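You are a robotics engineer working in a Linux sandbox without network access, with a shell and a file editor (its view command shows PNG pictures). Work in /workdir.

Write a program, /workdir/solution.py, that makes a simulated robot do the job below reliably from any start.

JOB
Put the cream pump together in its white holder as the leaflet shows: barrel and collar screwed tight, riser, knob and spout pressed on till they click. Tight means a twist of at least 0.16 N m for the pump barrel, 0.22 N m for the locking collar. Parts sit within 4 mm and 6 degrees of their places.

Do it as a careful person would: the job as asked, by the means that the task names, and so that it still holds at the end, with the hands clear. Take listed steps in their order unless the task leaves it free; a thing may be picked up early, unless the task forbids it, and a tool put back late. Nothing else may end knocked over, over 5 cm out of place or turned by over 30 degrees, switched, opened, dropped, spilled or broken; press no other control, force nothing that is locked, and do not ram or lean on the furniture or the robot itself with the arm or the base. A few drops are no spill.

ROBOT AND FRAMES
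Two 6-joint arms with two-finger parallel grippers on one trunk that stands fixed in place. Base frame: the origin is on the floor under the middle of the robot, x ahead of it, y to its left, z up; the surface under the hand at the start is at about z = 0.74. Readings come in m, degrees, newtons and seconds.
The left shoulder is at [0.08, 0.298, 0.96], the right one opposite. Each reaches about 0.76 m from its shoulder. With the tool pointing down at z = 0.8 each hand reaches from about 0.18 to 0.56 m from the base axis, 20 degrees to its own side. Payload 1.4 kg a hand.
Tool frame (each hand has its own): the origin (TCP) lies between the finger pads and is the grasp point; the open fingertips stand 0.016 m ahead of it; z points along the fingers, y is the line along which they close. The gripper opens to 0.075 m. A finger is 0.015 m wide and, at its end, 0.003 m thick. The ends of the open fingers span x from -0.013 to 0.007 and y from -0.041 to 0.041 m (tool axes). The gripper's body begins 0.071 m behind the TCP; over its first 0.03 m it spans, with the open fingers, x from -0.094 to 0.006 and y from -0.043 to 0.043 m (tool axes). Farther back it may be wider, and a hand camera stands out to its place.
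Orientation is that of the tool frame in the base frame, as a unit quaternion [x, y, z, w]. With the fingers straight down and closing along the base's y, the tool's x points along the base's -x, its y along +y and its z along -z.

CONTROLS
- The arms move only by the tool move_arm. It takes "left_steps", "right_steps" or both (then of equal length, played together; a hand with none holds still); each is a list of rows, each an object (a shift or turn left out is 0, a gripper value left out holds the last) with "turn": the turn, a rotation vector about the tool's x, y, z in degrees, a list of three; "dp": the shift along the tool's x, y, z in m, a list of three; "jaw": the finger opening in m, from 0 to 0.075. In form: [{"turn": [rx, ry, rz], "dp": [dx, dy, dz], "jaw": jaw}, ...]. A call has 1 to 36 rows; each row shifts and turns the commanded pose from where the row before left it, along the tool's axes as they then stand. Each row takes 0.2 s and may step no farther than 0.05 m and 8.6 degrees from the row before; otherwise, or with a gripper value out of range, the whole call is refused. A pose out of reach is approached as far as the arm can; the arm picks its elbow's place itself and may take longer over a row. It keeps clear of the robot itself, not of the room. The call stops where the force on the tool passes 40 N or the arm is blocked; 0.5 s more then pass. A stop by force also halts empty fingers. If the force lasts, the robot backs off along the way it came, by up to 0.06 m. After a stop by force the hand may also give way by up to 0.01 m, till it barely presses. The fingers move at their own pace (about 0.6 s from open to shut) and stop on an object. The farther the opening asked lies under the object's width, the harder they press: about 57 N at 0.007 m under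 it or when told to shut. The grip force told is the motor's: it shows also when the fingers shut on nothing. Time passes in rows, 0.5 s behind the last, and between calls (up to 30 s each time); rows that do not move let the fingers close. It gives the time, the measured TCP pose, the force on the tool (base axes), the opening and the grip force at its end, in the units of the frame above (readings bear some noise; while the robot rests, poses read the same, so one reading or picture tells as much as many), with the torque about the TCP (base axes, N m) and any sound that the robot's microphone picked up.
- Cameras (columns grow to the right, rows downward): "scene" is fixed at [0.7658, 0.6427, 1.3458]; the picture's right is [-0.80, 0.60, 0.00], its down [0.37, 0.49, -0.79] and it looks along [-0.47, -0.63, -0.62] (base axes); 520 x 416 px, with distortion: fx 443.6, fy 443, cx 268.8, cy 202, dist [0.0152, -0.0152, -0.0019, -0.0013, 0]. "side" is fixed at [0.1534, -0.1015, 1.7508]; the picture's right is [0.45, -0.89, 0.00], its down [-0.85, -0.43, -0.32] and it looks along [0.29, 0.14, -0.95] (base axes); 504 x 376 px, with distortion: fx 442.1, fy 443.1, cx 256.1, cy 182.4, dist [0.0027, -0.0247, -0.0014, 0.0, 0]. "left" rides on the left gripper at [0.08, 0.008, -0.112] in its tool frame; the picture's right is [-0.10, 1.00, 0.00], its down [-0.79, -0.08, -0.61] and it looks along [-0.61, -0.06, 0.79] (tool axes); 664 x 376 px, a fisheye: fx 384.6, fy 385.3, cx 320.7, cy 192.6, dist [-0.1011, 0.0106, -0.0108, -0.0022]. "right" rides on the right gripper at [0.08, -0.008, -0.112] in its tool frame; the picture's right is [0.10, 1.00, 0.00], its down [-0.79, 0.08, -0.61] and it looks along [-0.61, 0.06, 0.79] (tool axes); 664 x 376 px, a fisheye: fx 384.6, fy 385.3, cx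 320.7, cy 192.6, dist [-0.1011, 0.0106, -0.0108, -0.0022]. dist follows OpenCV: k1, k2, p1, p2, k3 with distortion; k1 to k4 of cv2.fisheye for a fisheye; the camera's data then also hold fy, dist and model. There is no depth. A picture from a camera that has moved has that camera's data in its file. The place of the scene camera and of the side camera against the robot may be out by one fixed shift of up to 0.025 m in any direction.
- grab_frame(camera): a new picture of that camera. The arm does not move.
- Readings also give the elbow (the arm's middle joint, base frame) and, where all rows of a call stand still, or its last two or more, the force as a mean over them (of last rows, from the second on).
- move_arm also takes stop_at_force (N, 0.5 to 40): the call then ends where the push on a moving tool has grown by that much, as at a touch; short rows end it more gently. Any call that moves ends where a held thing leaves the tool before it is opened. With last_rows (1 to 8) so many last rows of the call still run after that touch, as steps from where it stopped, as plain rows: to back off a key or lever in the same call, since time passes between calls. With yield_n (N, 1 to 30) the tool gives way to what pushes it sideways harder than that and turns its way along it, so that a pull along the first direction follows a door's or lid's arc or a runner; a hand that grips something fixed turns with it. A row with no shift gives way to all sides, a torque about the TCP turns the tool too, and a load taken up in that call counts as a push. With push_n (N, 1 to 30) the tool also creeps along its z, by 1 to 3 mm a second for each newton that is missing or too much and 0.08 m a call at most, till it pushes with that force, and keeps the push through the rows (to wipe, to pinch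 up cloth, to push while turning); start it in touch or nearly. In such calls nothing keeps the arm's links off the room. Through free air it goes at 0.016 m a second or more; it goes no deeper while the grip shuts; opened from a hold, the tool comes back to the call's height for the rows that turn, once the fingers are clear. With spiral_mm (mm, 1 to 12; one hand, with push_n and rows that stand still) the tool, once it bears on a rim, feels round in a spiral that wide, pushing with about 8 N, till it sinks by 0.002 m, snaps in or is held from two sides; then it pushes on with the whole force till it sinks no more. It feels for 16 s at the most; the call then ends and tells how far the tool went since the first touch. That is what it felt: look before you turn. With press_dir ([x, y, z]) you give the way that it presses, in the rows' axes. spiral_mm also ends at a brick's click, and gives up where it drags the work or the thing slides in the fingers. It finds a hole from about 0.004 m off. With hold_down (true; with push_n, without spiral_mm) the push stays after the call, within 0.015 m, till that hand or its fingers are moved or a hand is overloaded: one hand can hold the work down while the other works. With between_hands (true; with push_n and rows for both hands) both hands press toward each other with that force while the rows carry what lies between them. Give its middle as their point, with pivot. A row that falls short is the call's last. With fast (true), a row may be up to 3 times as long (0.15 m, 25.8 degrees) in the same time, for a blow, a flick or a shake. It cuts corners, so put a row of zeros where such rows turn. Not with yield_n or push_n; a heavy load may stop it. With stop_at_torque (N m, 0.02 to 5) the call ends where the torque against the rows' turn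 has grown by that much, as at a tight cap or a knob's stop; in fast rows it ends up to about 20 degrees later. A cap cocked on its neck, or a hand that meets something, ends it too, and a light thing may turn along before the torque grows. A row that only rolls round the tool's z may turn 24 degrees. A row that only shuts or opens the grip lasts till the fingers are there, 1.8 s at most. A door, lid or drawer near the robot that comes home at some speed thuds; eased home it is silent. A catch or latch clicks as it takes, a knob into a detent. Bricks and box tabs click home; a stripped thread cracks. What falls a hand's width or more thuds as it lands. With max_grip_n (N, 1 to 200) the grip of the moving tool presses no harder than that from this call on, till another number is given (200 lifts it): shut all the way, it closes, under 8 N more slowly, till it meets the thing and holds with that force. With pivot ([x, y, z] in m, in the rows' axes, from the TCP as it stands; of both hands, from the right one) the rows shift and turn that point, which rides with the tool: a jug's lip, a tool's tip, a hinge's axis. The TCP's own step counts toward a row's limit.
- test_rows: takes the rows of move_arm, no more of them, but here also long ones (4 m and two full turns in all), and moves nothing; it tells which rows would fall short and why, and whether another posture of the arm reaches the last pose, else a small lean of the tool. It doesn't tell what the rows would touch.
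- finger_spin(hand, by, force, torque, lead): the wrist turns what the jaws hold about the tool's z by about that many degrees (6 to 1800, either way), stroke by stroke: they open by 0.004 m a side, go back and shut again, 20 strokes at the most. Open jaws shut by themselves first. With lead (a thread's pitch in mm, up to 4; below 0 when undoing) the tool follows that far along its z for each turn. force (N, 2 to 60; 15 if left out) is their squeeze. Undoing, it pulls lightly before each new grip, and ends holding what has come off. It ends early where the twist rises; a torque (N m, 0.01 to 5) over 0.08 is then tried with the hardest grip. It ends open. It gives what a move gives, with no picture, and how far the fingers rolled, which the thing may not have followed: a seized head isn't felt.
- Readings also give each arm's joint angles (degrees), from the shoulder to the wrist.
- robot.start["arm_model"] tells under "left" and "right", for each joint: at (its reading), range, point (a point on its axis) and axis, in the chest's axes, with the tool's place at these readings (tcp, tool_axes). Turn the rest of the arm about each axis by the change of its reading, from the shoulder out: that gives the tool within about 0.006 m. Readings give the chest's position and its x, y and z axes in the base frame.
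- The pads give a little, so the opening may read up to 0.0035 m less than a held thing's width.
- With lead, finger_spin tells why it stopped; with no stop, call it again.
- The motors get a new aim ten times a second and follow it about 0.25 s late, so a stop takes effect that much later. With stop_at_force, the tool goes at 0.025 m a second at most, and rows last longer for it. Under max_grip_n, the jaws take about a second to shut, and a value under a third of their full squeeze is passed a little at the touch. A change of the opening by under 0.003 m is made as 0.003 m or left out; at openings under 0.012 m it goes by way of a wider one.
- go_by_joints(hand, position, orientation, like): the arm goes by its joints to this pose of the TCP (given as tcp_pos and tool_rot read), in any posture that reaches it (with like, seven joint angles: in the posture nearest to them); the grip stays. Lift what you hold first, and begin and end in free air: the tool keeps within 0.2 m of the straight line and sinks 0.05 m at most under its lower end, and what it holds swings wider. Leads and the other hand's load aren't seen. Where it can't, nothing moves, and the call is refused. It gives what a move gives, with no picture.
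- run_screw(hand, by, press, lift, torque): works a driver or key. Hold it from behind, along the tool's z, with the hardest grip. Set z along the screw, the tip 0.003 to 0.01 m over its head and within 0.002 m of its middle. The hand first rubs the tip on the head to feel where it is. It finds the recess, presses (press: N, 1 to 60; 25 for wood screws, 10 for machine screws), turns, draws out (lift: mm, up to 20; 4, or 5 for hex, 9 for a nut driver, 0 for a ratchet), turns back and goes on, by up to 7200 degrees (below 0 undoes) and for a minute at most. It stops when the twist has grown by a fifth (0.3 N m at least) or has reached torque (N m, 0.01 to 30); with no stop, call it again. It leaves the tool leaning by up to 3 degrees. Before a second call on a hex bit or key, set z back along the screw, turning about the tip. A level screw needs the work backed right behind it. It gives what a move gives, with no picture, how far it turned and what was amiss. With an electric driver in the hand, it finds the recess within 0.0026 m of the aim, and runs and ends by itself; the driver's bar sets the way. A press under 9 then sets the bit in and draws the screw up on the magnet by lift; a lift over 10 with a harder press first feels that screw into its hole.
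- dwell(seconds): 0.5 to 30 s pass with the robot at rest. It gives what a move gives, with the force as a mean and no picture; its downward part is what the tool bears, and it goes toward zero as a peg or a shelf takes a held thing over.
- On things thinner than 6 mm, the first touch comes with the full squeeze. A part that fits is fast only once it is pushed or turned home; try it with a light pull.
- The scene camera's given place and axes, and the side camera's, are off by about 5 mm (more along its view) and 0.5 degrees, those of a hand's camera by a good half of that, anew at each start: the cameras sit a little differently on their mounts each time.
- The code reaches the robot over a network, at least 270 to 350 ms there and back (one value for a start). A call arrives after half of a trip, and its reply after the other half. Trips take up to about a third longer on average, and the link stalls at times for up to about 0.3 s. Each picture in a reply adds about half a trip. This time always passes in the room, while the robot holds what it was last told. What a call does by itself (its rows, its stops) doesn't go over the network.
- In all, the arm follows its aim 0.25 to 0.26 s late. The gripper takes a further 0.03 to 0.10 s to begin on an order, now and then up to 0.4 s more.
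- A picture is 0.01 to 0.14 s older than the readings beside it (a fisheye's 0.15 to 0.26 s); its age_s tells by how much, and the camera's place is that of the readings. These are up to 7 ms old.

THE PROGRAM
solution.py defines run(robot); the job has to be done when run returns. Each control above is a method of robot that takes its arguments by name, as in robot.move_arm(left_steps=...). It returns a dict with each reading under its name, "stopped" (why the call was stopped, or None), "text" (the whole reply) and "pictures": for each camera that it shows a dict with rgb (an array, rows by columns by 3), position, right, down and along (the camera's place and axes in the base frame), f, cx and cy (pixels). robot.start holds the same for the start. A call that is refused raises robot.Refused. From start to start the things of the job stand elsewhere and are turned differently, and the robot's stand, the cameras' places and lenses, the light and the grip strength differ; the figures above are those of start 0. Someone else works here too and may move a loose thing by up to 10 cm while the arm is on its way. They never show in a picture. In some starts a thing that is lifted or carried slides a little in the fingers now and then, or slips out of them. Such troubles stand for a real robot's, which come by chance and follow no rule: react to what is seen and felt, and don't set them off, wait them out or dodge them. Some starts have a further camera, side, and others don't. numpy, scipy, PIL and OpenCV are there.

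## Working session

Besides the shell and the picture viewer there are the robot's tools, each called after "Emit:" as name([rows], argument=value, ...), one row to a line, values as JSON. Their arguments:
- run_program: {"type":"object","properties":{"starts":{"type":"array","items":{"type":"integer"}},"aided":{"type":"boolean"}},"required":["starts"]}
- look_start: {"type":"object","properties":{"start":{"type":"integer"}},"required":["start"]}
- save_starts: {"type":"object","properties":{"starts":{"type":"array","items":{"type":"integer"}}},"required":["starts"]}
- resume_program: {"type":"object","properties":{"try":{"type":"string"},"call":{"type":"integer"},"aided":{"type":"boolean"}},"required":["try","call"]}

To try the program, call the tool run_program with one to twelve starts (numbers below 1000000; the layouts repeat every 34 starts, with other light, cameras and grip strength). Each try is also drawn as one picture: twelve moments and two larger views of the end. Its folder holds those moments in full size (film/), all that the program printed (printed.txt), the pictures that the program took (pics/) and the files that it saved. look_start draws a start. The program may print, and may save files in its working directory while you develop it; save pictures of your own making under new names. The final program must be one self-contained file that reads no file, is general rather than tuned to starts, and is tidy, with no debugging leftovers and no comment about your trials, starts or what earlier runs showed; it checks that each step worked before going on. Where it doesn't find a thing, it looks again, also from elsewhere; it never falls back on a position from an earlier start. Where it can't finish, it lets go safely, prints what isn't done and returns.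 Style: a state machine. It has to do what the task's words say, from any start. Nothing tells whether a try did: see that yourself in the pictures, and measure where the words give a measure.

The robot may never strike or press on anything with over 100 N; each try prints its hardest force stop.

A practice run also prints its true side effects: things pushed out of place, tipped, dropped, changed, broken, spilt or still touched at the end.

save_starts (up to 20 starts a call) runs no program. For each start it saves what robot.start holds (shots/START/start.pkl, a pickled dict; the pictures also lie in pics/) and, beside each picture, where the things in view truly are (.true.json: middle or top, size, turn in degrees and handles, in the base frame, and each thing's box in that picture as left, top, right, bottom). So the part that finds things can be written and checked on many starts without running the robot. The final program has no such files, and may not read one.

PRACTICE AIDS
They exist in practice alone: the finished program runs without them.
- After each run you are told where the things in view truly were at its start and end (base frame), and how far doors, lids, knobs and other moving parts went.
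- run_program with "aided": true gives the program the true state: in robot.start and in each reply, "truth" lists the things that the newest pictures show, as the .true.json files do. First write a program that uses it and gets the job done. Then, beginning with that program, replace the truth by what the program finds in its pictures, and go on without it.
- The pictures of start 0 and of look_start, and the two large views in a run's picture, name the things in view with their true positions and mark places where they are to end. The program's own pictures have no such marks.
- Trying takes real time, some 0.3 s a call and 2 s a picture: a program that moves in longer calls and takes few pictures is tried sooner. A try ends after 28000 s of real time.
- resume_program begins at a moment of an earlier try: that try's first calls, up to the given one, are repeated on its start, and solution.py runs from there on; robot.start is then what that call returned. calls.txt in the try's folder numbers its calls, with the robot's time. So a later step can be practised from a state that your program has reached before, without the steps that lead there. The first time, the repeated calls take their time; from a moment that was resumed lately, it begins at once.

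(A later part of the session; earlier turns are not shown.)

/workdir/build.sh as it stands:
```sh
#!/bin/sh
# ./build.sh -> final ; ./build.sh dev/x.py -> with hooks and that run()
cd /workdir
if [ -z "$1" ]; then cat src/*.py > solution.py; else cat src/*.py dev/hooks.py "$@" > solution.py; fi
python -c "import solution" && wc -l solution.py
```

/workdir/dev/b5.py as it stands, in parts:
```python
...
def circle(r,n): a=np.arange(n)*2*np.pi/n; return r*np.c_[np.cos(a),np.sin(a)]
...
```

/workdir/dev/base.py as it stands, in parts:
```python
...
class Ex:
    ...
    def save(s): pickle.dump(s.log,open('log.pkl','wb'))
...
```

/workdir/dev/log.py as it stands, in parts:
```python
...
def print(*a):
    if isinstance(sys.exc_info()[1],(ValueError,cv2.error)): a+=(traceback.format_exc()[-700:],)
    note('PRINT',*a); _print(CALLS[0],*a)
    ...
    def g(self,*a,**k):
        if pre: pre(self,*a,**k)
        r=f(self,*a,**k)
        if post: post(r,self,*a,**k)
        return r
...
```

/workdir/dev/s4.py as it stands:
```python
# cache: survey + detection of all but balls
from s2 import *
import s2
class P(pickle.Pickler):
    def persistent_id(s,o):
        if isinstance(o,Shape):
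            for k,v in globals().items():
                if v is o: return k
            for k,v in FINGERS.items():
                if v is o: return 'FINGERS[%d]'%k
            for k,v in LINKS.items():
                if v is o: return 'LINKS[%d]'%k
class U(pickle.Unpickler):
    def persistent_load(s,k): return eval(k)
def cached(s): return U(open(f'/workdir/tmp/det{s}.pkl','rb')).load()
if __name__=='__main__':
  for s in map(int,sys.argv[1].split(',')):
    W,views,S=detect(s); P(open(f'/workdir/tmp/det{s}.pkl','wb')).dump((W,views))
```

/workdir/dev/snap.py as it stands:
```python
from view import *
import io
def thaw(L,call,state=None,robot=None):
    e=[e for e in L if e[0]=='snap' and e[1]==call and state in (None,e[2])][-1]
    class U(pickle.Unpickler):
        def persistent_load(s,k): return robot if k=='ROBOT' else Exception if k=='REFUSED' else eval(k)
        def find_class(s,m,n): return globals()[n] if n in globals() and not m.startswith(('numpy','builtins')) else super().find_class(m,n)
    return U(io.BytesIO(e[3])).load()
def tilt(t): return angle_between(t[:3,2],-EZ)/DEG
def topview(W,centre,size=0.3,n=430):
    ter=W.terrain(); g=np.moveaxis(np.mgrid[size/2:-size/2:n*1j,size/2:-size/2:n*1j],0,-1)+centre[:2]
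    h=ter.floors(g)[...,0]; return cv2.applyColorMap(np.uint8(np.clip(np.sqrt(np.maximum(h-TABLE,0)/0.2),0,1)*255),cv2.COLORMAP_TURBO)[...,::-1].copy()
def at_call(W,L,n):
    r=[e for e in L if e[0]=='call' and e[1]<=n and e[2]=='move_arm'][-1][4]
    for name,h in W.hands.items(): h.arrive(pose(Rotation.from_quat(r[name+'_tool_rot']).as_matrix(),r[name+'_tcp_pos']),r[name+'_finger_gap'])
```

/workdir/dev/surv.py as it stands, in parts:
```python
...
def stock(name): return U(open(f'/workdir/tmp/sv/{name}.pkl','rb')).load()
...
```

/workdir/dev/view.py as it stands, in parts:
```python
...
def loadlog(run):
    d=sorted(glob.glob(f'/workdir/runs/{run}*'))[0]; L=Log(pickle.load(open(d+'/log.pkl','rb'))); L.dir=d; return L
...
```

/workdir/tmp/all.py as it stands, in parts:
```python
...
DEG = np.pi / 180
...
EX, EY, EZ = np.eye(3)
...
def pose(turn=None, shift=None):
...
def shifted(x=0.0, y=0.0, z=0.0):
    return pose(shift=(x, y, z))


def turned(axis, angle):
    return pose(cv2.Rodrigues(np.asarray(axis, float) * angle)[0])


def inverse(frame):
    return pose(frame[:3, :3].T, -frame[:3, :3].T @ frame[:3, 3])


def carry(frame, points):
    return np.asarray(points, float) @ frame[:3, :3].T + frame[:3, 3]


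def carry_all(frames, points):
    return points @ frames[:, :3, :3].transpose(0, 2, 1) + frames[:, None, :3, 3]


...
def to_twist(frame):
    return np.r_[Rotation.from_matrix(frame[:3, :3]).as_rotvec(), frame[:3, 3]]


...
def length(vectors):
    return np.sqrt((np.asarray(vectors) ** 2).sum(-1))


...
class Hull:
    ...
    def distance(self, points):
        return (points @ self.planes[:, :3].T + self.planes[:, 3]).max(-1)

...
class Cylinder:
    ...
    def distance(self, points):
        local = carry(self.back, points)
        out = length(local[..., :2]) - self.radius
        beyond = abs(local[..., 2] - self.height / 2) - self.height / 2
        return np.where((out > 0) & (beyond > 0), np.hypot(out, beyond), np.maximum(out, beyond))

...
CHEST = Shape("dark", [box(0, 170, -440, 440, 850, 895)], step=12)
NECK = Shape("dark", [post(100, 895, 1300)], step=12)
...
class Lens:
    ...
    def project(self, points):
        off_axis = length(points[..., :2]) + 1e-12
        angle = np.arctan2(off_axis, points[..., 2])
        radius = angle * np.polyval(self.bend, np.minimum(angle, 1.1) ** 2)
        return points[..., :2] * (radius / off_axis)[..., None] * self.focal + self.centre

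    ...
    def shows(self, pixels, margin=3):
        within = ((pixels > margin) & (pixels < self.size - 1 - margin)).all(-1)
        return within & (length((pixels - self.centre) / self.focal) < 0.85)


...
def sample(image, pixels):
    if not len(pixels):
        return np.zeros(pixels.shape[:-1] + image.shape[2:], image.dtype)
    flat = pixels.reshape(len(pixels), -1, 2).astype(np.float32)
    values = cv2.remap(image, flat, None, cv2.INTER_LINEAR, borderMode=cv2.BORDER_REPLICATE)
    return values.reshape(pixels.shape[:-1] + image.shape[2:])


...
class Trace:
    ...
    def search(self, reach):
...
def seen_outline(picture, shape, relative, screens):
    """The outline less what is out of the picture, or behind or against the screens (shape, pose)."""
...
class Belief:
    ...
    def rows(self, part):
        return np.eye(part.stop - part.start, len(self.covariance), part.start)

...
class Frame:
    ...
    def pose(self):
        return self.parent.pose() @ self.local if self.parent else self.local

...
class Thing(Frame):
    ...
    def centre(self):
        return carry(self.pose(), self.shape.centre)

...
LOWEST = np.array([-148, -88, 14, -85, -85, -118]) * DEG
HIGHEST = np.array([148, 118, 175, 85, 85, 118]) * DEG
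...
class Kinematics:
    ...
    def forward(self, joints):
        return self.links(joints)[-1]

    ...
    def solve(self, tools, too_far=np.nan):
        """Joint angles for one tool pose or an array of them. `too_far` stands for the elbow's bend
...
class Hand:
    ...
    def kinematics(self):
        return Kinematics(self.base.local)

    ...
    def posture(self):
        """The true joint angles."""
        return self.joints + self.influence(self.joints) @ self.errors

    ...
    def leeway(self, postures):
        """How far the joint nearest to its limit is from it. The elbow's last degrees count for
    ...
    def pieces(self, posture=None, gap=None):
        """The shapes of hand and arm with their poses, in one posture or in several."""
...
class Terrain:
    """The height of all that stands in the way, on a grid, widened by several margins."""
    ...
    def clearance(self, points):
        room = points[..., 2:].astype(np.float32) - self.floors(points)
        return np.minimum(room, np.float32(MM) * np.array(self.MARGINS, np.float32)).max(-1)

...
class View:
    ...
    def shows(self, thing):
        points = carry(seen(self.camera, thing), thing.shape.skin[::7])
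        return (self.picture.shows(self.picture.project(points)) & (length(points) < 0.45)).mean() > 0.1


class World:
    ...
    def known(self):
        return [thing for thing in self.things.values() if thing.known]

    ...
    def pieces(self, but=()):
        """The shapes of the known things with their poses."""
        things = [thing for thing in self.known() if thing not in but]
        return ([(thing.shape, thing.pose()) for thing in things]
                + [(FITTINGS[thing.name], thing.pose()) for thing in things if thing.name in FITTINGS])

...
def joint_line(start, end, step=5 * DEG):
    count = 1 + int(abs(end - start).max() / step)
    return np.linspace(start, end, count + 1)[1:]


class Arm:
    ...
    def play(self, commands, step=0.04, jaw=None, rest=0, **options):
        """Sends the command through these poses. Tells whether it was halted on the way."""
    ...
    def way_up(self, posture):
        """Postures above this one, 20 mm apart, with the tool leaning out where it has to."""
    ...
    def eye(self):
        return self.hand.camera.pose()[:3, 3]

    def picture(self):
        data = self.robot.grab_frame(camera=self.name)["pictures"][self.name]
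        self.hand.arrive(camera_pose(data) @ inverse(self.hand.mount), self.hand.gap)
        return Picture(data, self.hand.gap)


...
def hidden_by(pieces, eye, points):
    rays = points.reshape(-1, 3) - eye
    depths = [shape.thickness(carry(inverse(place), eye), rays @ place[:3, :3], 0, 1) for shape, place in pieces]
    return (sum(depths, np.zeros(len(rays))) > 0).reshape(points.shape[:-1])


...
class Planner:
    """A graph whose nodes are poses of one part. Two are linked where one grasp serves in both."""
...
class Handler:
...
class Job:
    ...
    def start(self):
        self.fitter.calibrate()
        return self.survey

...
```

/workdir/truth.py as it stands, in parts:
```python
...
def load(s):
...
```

View /workdir/tmp/a.png

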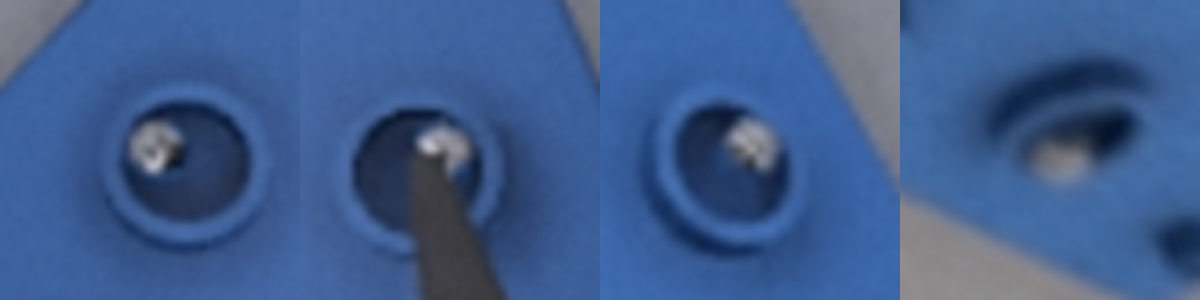

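```bash
cd /workdir/dev; cat > b10.py <<'E'
from snap import *
L=loadlog('035_start61'); J=thaw(L,44,'plan'); W=J.world; c=W.things['collar']; P=Planner(W,c); ter=Terrain([(c.shape,c.pose())],P.terrain)
print('start44',P.start.min(), [(t.name,(t.centre()*1e3).round()) for t in W.known() if length(t.centre()-c.centre())<0.15])
J=thaw(L,726,'plan'); W=J.world; c=W.things['collar']; P=Planner(W,c); ter=Terrain([(c.shape,c.pose())],P.terrain)
tools=c.pose()@np.array([g.tool for g in P.grasps]); names=['cam','palm','f-','f+','upper','fore','wrist']
for h in W.hands.values():
    q=h.kinematics.solve(tools); lw=h.leeway(q); tl=np.arccos(-tools[:,2,2]); ok=np.flatnonzero((lw>3*DEG)&(tl<50*DEG))
    R=np.array([ter.clearance(carry_all(pl,s.skin)).min(1) for s,pl in h.pieces(q[ok],0.0615)]).T*1e3
    print(h.name,len(ok))
    for k in np.argsort(-R.min(1))[:5]: print('  tilt %.0f'%np.degrees(tl[ok[k]]),np.degrees(q[ok[k]]).round(),dict(zip(names,R[k].round().astype(int).tolist())))
L=loadlog('035_start65'); J=thaw(L,117,'plan'); W=J.world
for n in (117,118,119):
    at_call(W,L,n); l,r=W.hands.values()
    D=np.array([[ min(t.distance(carry(inverse(tp)@sp,s.skin)).min(),s.distance(carry(inverse(sp)@tp,t.skin)).min()) for t,tp in r.pieces()] for s,sp in l.pieces()])
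    i,j=np.unravel_index(D.argmin(),D.shape); print(n,'left',names[i],'right',names[j],'%.0f'%(D.min()*1e3),np.degrees(l.posture()).round(),np.degrees(r.posture()).round(),l.pose()[:3,3],r.pose()[:3,3])
E
python b10.py; grep -l "other arm" ../runs/03*/notes.txt
```

```text
start44 inf [('body', array([288.,  -9., 760.])), ('spring', array([262., 120., 775.])), ('collar', array([205.,  -4., 750.])), ('knob', array([ 263., -138.,  750.]))]
left 436
  tilt 30 [-63.  69.  61.  80.   5.  -9.] {'cam': 1, 'palm': 4, 'f-': 2, 'f+': 4, 'upper': 32, 'fore': 32, 'wrist': 20}
  tilt 30 [-44.  40. 120.  26.  30. -81.] {'cam': 1, 'palm': 12, 'f-': 4, 'f+': 4, 'upper': 32, 'fore': 32, 'wrist': 2}
  tilt 30 [-44.  34. 132.  11.  30. -98.] {'cam': 1, 'palm': 7, 'f-': 4, 'f+': 2, 'upper': 32, 'fore': 32, 'wrist': 20}
  tilt 30 [-63.  69.  62.  80.   5.  -9.] {'cam': -2, 'palm': 4, 'f-': 2, 'f+': 3, 'upper': 32, 'fore': 32, 'wrist': 20}
  tilt 30 [-45.  40. 120.  25.  30. -81.] {'cam': -2, 'palm': 16, 'f-': 3, 'f+': 2, 'upper': 32, 'fore': 32, 'wrist': 0}
right 430
  tilt 30 [ 43.  36. 129.  12. -31.  95.] {'cam': 1, 'palm': 4, 'f-': 2, 'f+': 4, 'upper': 32, 'fore': 32, 'wrist': 2}
  tilt 30 [ 54.  63.  73.  71. -15.  27.] {'cam': 1, 'palm': 12, 'f-': 4, 'f+': 4, 'upper': 32, 'fore': 32, 'wrist': 12}
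  tilt 30 [ 58.  67.  65.  77. -10.  17.] {'cam': 1, 'palm': 12, 'f-': 4, 'f+': 4, 'upper': 32, 'fore': 32, 'wrist': 32}
  tilt 30 [62. 69. 60. 81. -5.  7.] {'cam': 1, 'palm': 7, 'f-': 4, 'f+': 2, 'upper': 32, 'fore': 32, 'wrist': 32}
  tilt 30 [ 43.  36. 129.  12. -31.  96.] {'cam': -2, 'palm': 4, 'f-': 2, 'f+': 3, 'upper': 32, 'fore': 32, 'wrist': 0}
117 left wrist right fore 29 [-59.  51.  68.  58.  -9. 105.] [  5.  51.  73.  55. -34. -53.] [ 0.385 -0.085  0.832] [ 0.491 -0.194  0.814]
118 left wrist right fore 23 [-59.  48.  53.  76.  -9. 106.] [  5.  51.  73.  55. -34. -53.] [ 0.385 -0.086  0.922] [ 0.491 -0.194  0.814]
119 left wrist right fore 23 [-59.  48.  53.  76.  -9. 106.] [  5.  51.  73.  55. -34. -53.] [ 0.385 -0.086  0.922] [ 0.491 -0.194  0.814]
../runs/031_start6/notes.txt
../runs/035_start65/notes.txt
```

```bash
cd /workdir/dev; cat > x20.py <<'E'
def rows_for(arm,postures):
    cmd=arm.command; rows=[]
    for q in postures:
        goal=arm.hand.nominal.forward(q); t=to_twist(inverse(cmd)@goal); cmd=goal
        rows.append({"turn":(t[:3]/DEG).tolist(),"dp":t[3:].tolist()})
    return rows
def run(robot):
    H=Handler(robot); l,r=H.arms.values(); rng=np.random.default_rng(1); out=[]
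    def target(hand,centre,size,maxtilt):
        while True:
            tool=shifted(*(centre+size*rng.uniform(-1,1,3)))@turned(EZ,rng.uniform(0,7))@turned(EY,np.pi-rng.uniform(0,maxtilt)*DEG)@turned(EZ,rng.uniform(0,7))
            q=hand.nominal.solve(tool)
            if np.isfinite(q).all() and (q>LOWEST+4*DEG).all() and (q<HIGHEST-4*DEG).all(): return q
    def test(kind,qs):
        try: t=robot.test_rows(left_steps=rows_for(l,qs)); t={k:v for k,v in t.items() if k!='pictures'}
        except robot.Refused as e: t={'text':'REFUSED '+str(e)}
        out.append((kind,qs,r.hand.joints.copy(),t))
    for a in (l,r): a.play([a.hand.nominal.forward(q) for q in joint_line(a.hand.joints,a.parking)],rest=2)
    def down(q):
        up=l.way_up(q)[::-1][-8:]; return np.vstack([np.linspace(l.hand.joints,up[0],9)[1:]]+[np.linspace(a,b,5)[1:] for a,b in zip(up,up[1:])])
    for k in range(150): test('chest',down(target(l.hand,np.array([0.2,0.05,0.755]),np.array([0.04,0.3,0]),45)))
    for j in range(6):
        q=target(r.hand,np.array([0.45,-0.12,0.95]),np.array([0.05,0.05,0.02]),50)
        r.play([r.hand.nominal.forward(p) for p in joint_line(r.hand.joints,q)],rest=2)
        for k in range(40):
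            g=target(l.hand,r.hand.reading[:3,3]+(0,0.03,0.02),np.array([0.1,0.06,0.05]),60); m=l.hand.joints+0.5*(g-l.hand.joints)
            test('arm',np.vstack([np.linspace(l.hand.joints,m,7)[1:],np.linspace(m,g,31)[1:]]))
    r.play([r.hand.nominal.forward(p) for p in joint_line(r.hand.joints,r.parking)],rest=2)
    pickle.dump(out,open('tests.pkl','wb')); print(len(out))
E
cd ..; ./build.sh dev/x20.py
```

```text
2569 solution.py
```

Emit:
run_program(starts=[0])

```text
start 0: the program ran to its end; ended at 165 s after 399 calls; force stops 0; side effects: none; picture: runs/036_start0/film.png
truly, at the start (base frame, m): valve body middle [0.329, 0.316, 0.767], turned -8.0 degrees; valve ball middle [0.53, 0.302, 0.755], turned 159.0 degrees; valve ball middle [0.406, 0.387, 0.747], turned 130.0 degrees; return spring middle [0.296, 0.065, 0.767], turned -22.0 degrees; pump plunger middle [0.62, 0.127, 0.777], turned 12.0 degrees; cover plate middle [0.347, -0.291, 0.754], turned 133.0 degrees; pump barrel middle [0.465, 0.327, 0.798], turned -75.0 degrees; riser tube middle [0.452, -0.24, 0.808], turned -81.0 degrees; locking collar middle [0.6, 0.008, 0.75], turned -3.0 degrees; pump knob middle [0.596, -0.149, 0.752], turned 122.0 degrees; pump spout middle [0.465, -0.313, 0.779], turned -81.0 degrees; drying board middle [0.448, 0.245, 0.752], turned -90.0 degrees; drying board middle [0.403, -0.248, 0.76], turned -81.0 degrees; red plug middle [0.384, 0.558, 0.747], turned -90.0 degrees; green plug middle [0.3, 0.558, 0.747], turned -90.0 degrees; yellow price ticket middle [0.45, -0.729, 0.77], turned -90.0 degrees
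truly, at the end (base frame, m): valve body middle [0.329, 0.316, 0.767], turned -8.0 degrees; valve ball middle [0.53, 0.302, 0.755], turned 159.0 degrees; valve ball middle [0.406, 0.387, 0.747], turned 130.0 degrees; return spring middle [0.296, 0.065, 0.767], turned -22.0 degrees; pump plunger middle [0.62, 0.127, 0.777], turned 12.0 degrees; cover plate middle [0.347, -0.291, 0.754], turned 133.0 degrees; pump barrel middle [0.465, 0.327, 0.798], turned -75.0 degrees; riser tube middle [0.452, -0.24, 0.808], turned -81.0 degrees; locking collar middle [0.6, 0.008, 0.75], turned -3.0 degrees; pump knob middle [0.596, -0.149, 0.752], turned 122.0 degrees; pump spout middle [0.465, -0.313, 0.779], turned -81.0 degrees; green plug middle [0.3, 0.558, 0.747], turned -90.0 degrees; red plug middle [0.384, 0.558, 0.747], turned -90.0 degrees; blue plug middle [0.342, 0.628, 0.747], turned -90.0 degrees; yellow plug middle [0.426, 0.628, 0.747], turned -90.0 degrees; drying board middle [0.403, -0.248, 0.76], turned -81.0 degrees
390
```

```bash
cd /workdir/dev; cat > b11.py <<'E'
from snap import *
import re,collections
T=pickle.load(open('../runs/036_start0/tests.pkl','rb')); names=['cam','palm','f-','f+','upper','fore','wrist']
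print(collections.Counter((k,re.sub(r'[\d.]+','#',t['text'])[:150]) for k,_,_,t in T).most_common(12)); print(T[0][3].keys())
W=thaw(loadlog('035_start65'),4,'survey').world; l,r=W.hands.values()
for h in (l,r): h.base.local=h.nominal.base
def dist(A,B): return np.array([[min(t.distance(carry(inverse(tp)@sp,s.skin)).min(),s.distance(carry(inverse(sp)@tp,t.skin)).min()) for t,tp in B] for s,sp in A])
R={}
for kind,qs,qr,t in T:
    m=re.search(r'row (\d+): the arm would meet ([a-z ]+)',t['text'])
    B=r.pieces(qr,0.075) if kind=='arm' else [(CHEST,np.eye(4)),(NECK,np.eye(4))]
    if m:
        k=int(m[1])-1; D=dist(l.pieces(qs[k],0.075),B); i,j=np.unravel_index(D.argmin(),D.shape); R.setdefault((kind,m[2],names[i],names[j] if kind=='arm' else j),[]).append(round(D.min()*1e3))
    elif 'row ' not in t['text'][:200] or 1:
        if re.search(r'row \d+:',t['text']): continue
        Ds=np.array([dist(l.pieces(q,0.075),B) for q in qs[8::3]]).min(0); i,j=np.unravel_index(Ds.argmin(),Ds.shape); R.setdefault((kind,'FREE',names[i],names[j] if kind=='arm' else j),[]).append(round(Ds.min()*1e3))
for k in sorted(R,key=str): v=sorted(R[k]); print(k,len(v),v[:8] if k[1]=='FREE' else v[-10:])
E
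python b11.py
```

```text
[(('arm', 'every row is in reach'), 78), (('chest', 'every row is in reach'), 18), (('chest', "left hand would fall short: row #, #, #, #, #, #, #, #, #, #, #, #, #, #, #, #, #, #, #, #, #, #, #, # (row #: the arm would meet the robot's body; sh"), 17), (('chest', "left hand would fall short: row #, #, #, #, #, #, #, #, #, #, #, #, #, #, #, #, #, #, #, #, #, # (row #: the arm would meet the robot's body; short by"), 16), (('arm', 'left hand would fall short: row # (row #: the arm would meet the other arm; short by # m and # degrees; no clear posture reaches the last pose from he'), 16), (('arm', 'left hand would fall short: row #, #, #, #, #, # (row #: the arm would meet the other arm; short by # m and # degrees; no clear posture reaches the la'), 16), (('chest', "left hand would fall short: row #, #, #, #, #, #, #, #, #, #, #, #, #, #, #, #, #, #, #, #, #, #, #, #, # (row #: the arm would meet the robot's body;"), 15), (('arm', 'left hand would fall short: row #, #, #, #, #, #, #, # (row #: the arm would meet the other arm; short by # m and # degrees; no clear posture reaches '), 15), (('arm', 'left hand would fall short: row #, #, #, #, #, #, #, #, # (row #: the arm would meet the other arm; short by # m and # degrees; no clear posture reach'), 13), (('chest', "left hand would fall short: row #, #, #, #, #, #, #, #, #, #, #, #, #, #, #, #, #, #, #, #, #, #, # (row #: the arm would meet the robot's body; short"), 12), (('arm', 'left hand would fall short: row #, #, # (row #: the arm would meet the other arm; short by # m and # degrees; no clear posture reaches the last pose f'), 11), (('arm', 'left hand would fall short: row #, #, #, #, # (row #: the arm would meet the other arm; short by # m and # degrees; no clear posture reaches the last '),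 11)]
dict_keys(['stopped', 'text', 'left hand would fall short'])
('arm', 'FREE', 'cam', 'cam') 2 [-14, 16]
('arm', 'FREE', 'cam', 'palm') 1 [-26]
('arm', 'FREE', 'cam', 'wrist') 3 [-11, -9, -4]
('arm', 'FREE', 'f+', 'cam') 1 [1]
('arm', 'FREE', 'f+', 'f+') 2 [-7, 4]
('arm', 'FREE', 'f+', 'palm') 10 [-23, -17, -14, -14, -14, -14, -13, -12]
('arm', 'FREE', 'f+', 'wrist') 1 [-10]
('arm', 'FREE', 'f-', 'cam') 1 [-7]
('arm', 'FREE', 'f-', 'f+') 12 [-7, -7, -7, -6, -6, -2, -1, 1]
('arm', 'FREE', 'f-', 'f-') 1 [1]
('arm', 'FREE', 'f-', 'palm') 21 [-14, -14, -14, -14, -14, -14, -14, -14]
('arm', 'FREE', 'f-', 'wrist') 1 [8]
('arm', 'FREE', 'palm', 'cam') 5 [-15, -14, -14, -12, -11]
('arm', 'FREE', 'palm', 'f+') 5 [-25, -14, -14, -14, -14]
('arm', 'FREE', 'palm', 'f-') 4 [-14, -14, -12, -3]
('arm', 'FREE', 'palm', 'palm') 5 [-22, -14, -14, -14, -12]
('arm', 'FREE', 'palm', 'wrist') 2 [-8, -2]
('arm', 'FREE', 'wrist', 'wrist') 1 [-14]
('arm', 'the other arm', 'cam', 'palm') 7 [-25, -23, -23, -22, -21, -14, -14]
('arm', 'the other arm', 'cam', 'wrist') 11 [-26, -25, -21, -21, -20, -13, -10, -4, -2, -1]
('arm', 'the other arm', 'f+', 'palm') 4 [-20, -13, -13, -13]
('arm', 'the other arm', 'f-', 'cam') 1 [-14]
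('arm', 'the other arm', 'f-', 'palm') 13 [-25, -23, -23, -17, -14, -14, -14, -13, -13, -8]
('arm', 'the other arm', 'f-', 'wrist') 1 [-16]
('arm', 'the other arm', 'palm', 'f+') 3 [-30, -14, -14]
('arm', 'the other arm', 'palm', 'f-') 6 [-14, -14, -14, -14, -14, -11]
('arm', 'the other arm', 'palm', 'palm') 2 [-25, -14]
('arm', 'the other arm', 'palm', 'wrist') 14 [-15, -14, -13, -13, -13, -12, -11, -9, -9, -2]
('arm', 'the other arm', 'wrist', 'f+') 1 [-22]
('arm', 'the other arm', 'wrist', 'f-') 1 [-9]
('arm', 'the other arm', 'wrist', 'wrist') 98 [-11, -11, -11, -10, -10, -10, -9, -9, -6, -1]
('chest', 'FREE', 'cam', np.int64(0)) 12 [-22, -22, -22, -22, -21, -14, -13, -11]
('chest', 'FREE', 'f+', np.int64(0)) 2 [7, 8]
('chest', 'FREE', 'f-', np.int64(0)) 4 [-5, -5, 9, 10]
('chest', 'the other arm', 'f-', np.int64(0)) 1 [-21]
('chest', 'the other arm', 'fore', np.int64(1)) 1 [-17]
('chest', 'the robot', 'cam', np.int64(0)) 18 [-22, -22, -22, -22, -22, -21, -21, -19, -18, -14]
('chest', 'the robot', 'f+', np.int64(0)) 27 [-15, -13, -10, -10, -8, -6, -5, -4, 19, 31]
('chest', 'the robot', 'f-', np.int64(0)) 82 [-14, -14, -13, -12, -10, -10, -10, -7, -6, 9]
('chest', 'the robot', 'fore', np.int64(1)) 1 [-32]
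('chest', 'the robot', 'palm', np.int64(0)) 1 [-12]
('chest', 'the robot', 'wrist', np.int64(1)) 1 [-24]
```

```bash
cd /workdir/dev; cat > z2.py <<'E'
from surv import *
from PIL import Image
W,views=stock('033_start34'); out=[]
def amount(v): return len(seen_outline(v.picture,CHEST,inverse(v.camera.pose()),v.robot))
for v in sorted(views,key=amount,reverse=True)[:4]:
    im=np.uint8(255*(v.picture.rgb/255.)**0.45).copy(); B=inverse(v.camera.pose())
    for x,z,c in ((0.17,0.895,(255,0,0)),(0.17,0.85,(0,255,0)),(0.15,0.895,(255,255,0))):
        for u in v.picture.project(carry(B,[(x,y,z) for y in np.arange(-.44,.44,.02)])):
            if v.picture.shows(u): cv2.circle(im,tuple(np.rint(u).astype(int)),1,c,-1)
    out.append(im)
Image.fromarray(np.vstack([np.hstack(out[:2]),np.hstack(out[2:])])).save('../tmp/a.png')
L=loadlog('035_start65'); W=thaw(L,117,'plan').world; at_call(W,L,118); l,r=W.hands.values()
for h in (l,r): h.base.local=h.nominal.base
A,B=l.pieces(l.joints),r.pieces(r.joints)
print((np.array([[min(t.distance(carry(inverse(tp)@sp,s.skin)).min(),s.distance(carry(inverse(sp)@tp,t.skin)).min()) for t,tp in B] for s,sp in A])*1e3).round())
E
python z2.py
```

```text
[[139.  91. 180.  75. 107. 108. 119.]
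 [103.  82. 148.  80.  66.  75.  82.]
 [149.  84. 127.  73. 113. 151. 143.]
 [123.  62. 114.  54.  41.  67.  82.]
 [441. 405. 501. 352. 312. 320. 318.]
 [271. 235. 331. 166. 114. 115. 152.]
 [157. 101. 187. 121.  25.  26.  82.]]
```

View /workdir/tmp/a.png

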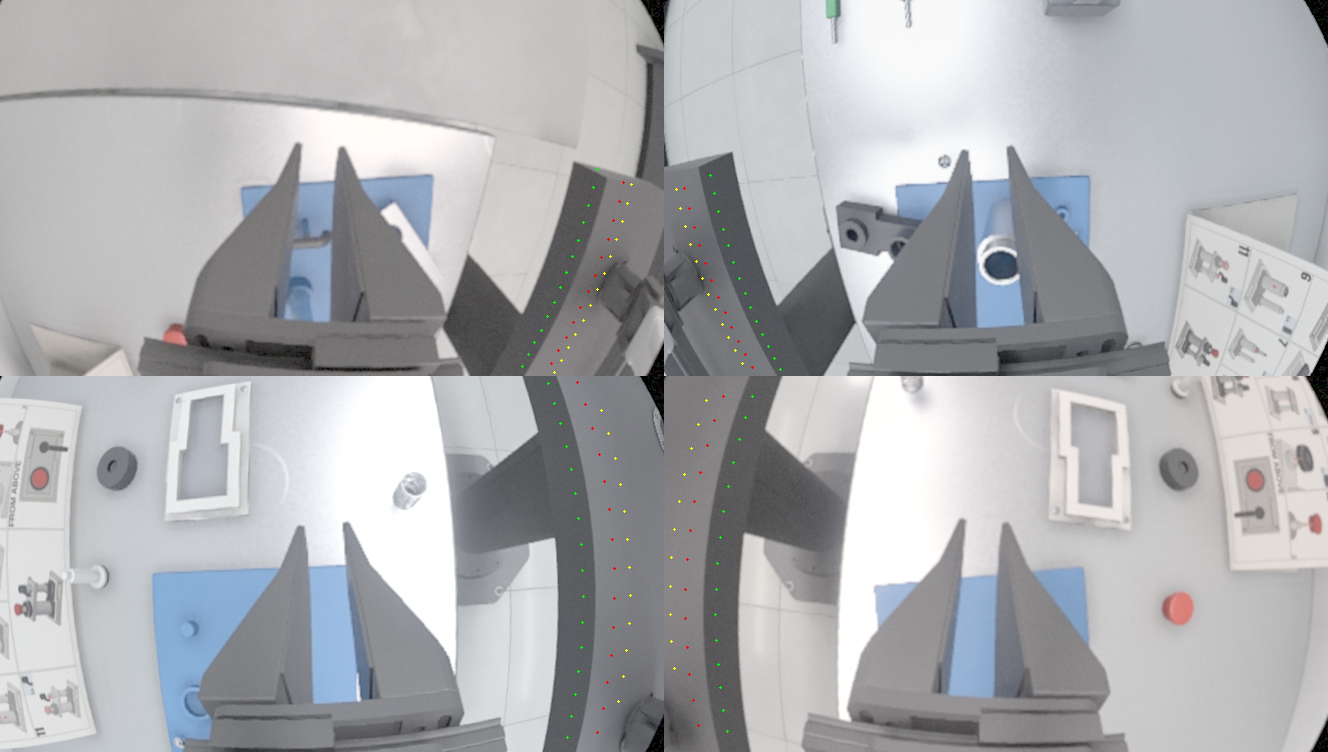

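```bash
cd /workdir/dev; cat > z3.py <<'E'
from surv import *
xs,zs=np.arange(0.11,0.23,0.002),np.arange(0.76,0.94,0.002); ys=np.arange(-.42,.42,.03)
G=np.stack(np.meshgrid(xs,ys,zs,indexing='ij'),-1)
for name in ('033_start34','033_start35','033_start40','033_start44','033_start47'):
    W,views=stock(name); S=0;N=0
    for v in views:
        P=carry(inverse(v.camera.pose()),G); u=v.picture.project(P); ok=v.picture.shows(u)&(length(P)<0.5)
        ok&=~hidden_by(v.robot,np.zeros(3),P[30:31,:,45:46])
        g=cv2.GaussianBlur(np.log(v.picture.rgb.astype(np.float32).mean(-1)+10),(0,0),1.2); m=np.hypot(cv2.Scharr(g,-1,1,0),cv2.Scharr(g,-1,0,1))/32
        m=m/(m+0.03); S=S+(sample(m,u)*ok).sum(1); N=N+ok.sum(1)
    A=S/(N+10); out=[]
    for k in range(3):
        i,j=np.unravel_index(A.argmax(),A.shape); out.append('(%.0f,%.0f) %.2f'%(xs[i]*1e3,zs[j]*1e3,A[i,j])); A[max(i-8,0):i+9,max(j-10,0):j+11]=0
    print(name,out)
E
python z3.py
```

```text
033_start34 ['(164,800) 0.70', '(160,858) 0.67', '(216,844) 0.50']
033_start35 ['(162,856) 0.70', '(170,804) 0.65', '(154,782) 0.58']
033_start40 ['(166,800) 0.71', '(162,858) 0.69', '(184,814) 0.54']
033_start44 ['(166,860) 0.73', '(174,806) 0.72', '(178,768) 0.61']
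033_start47 ['(164,858) 0.72', '(168,800) 0.64', '(154,778) 0.53']
```

```bash
cd /workdir && wc -l src/* && cat build.sh
```

```text
   105 src/00_head.py
   205 src/10_shapes.py
    57 src/15_models.py
   136 src/20_camera.py
    73 src/25_fit.py
   216 src/30_belief.py
    98 src/35_hand.py
    74 src/38_terrain.py
   115 src/40_world.py
   211 src/50_arm.py
   128 src/55_grasp.py
   367 src/60_search.py
    32 src/65_steps.py
   144 src/68_plan.py
   143 src/70_cell.py
   251 src/72_join.py
   151 src/80_job.py
  2506 total
#!/bin/sh
# ./build.sh -> final ; ./build.sh dev/x.py -> with hooks and that run()
cd /workdir
if [ -z "$1" ]; then cat src/*.py > solution.py; else cat src/*.py dev/hooks.py "$@" > solution.py; fi
python -c "import solution" && wc -l solution.py
```

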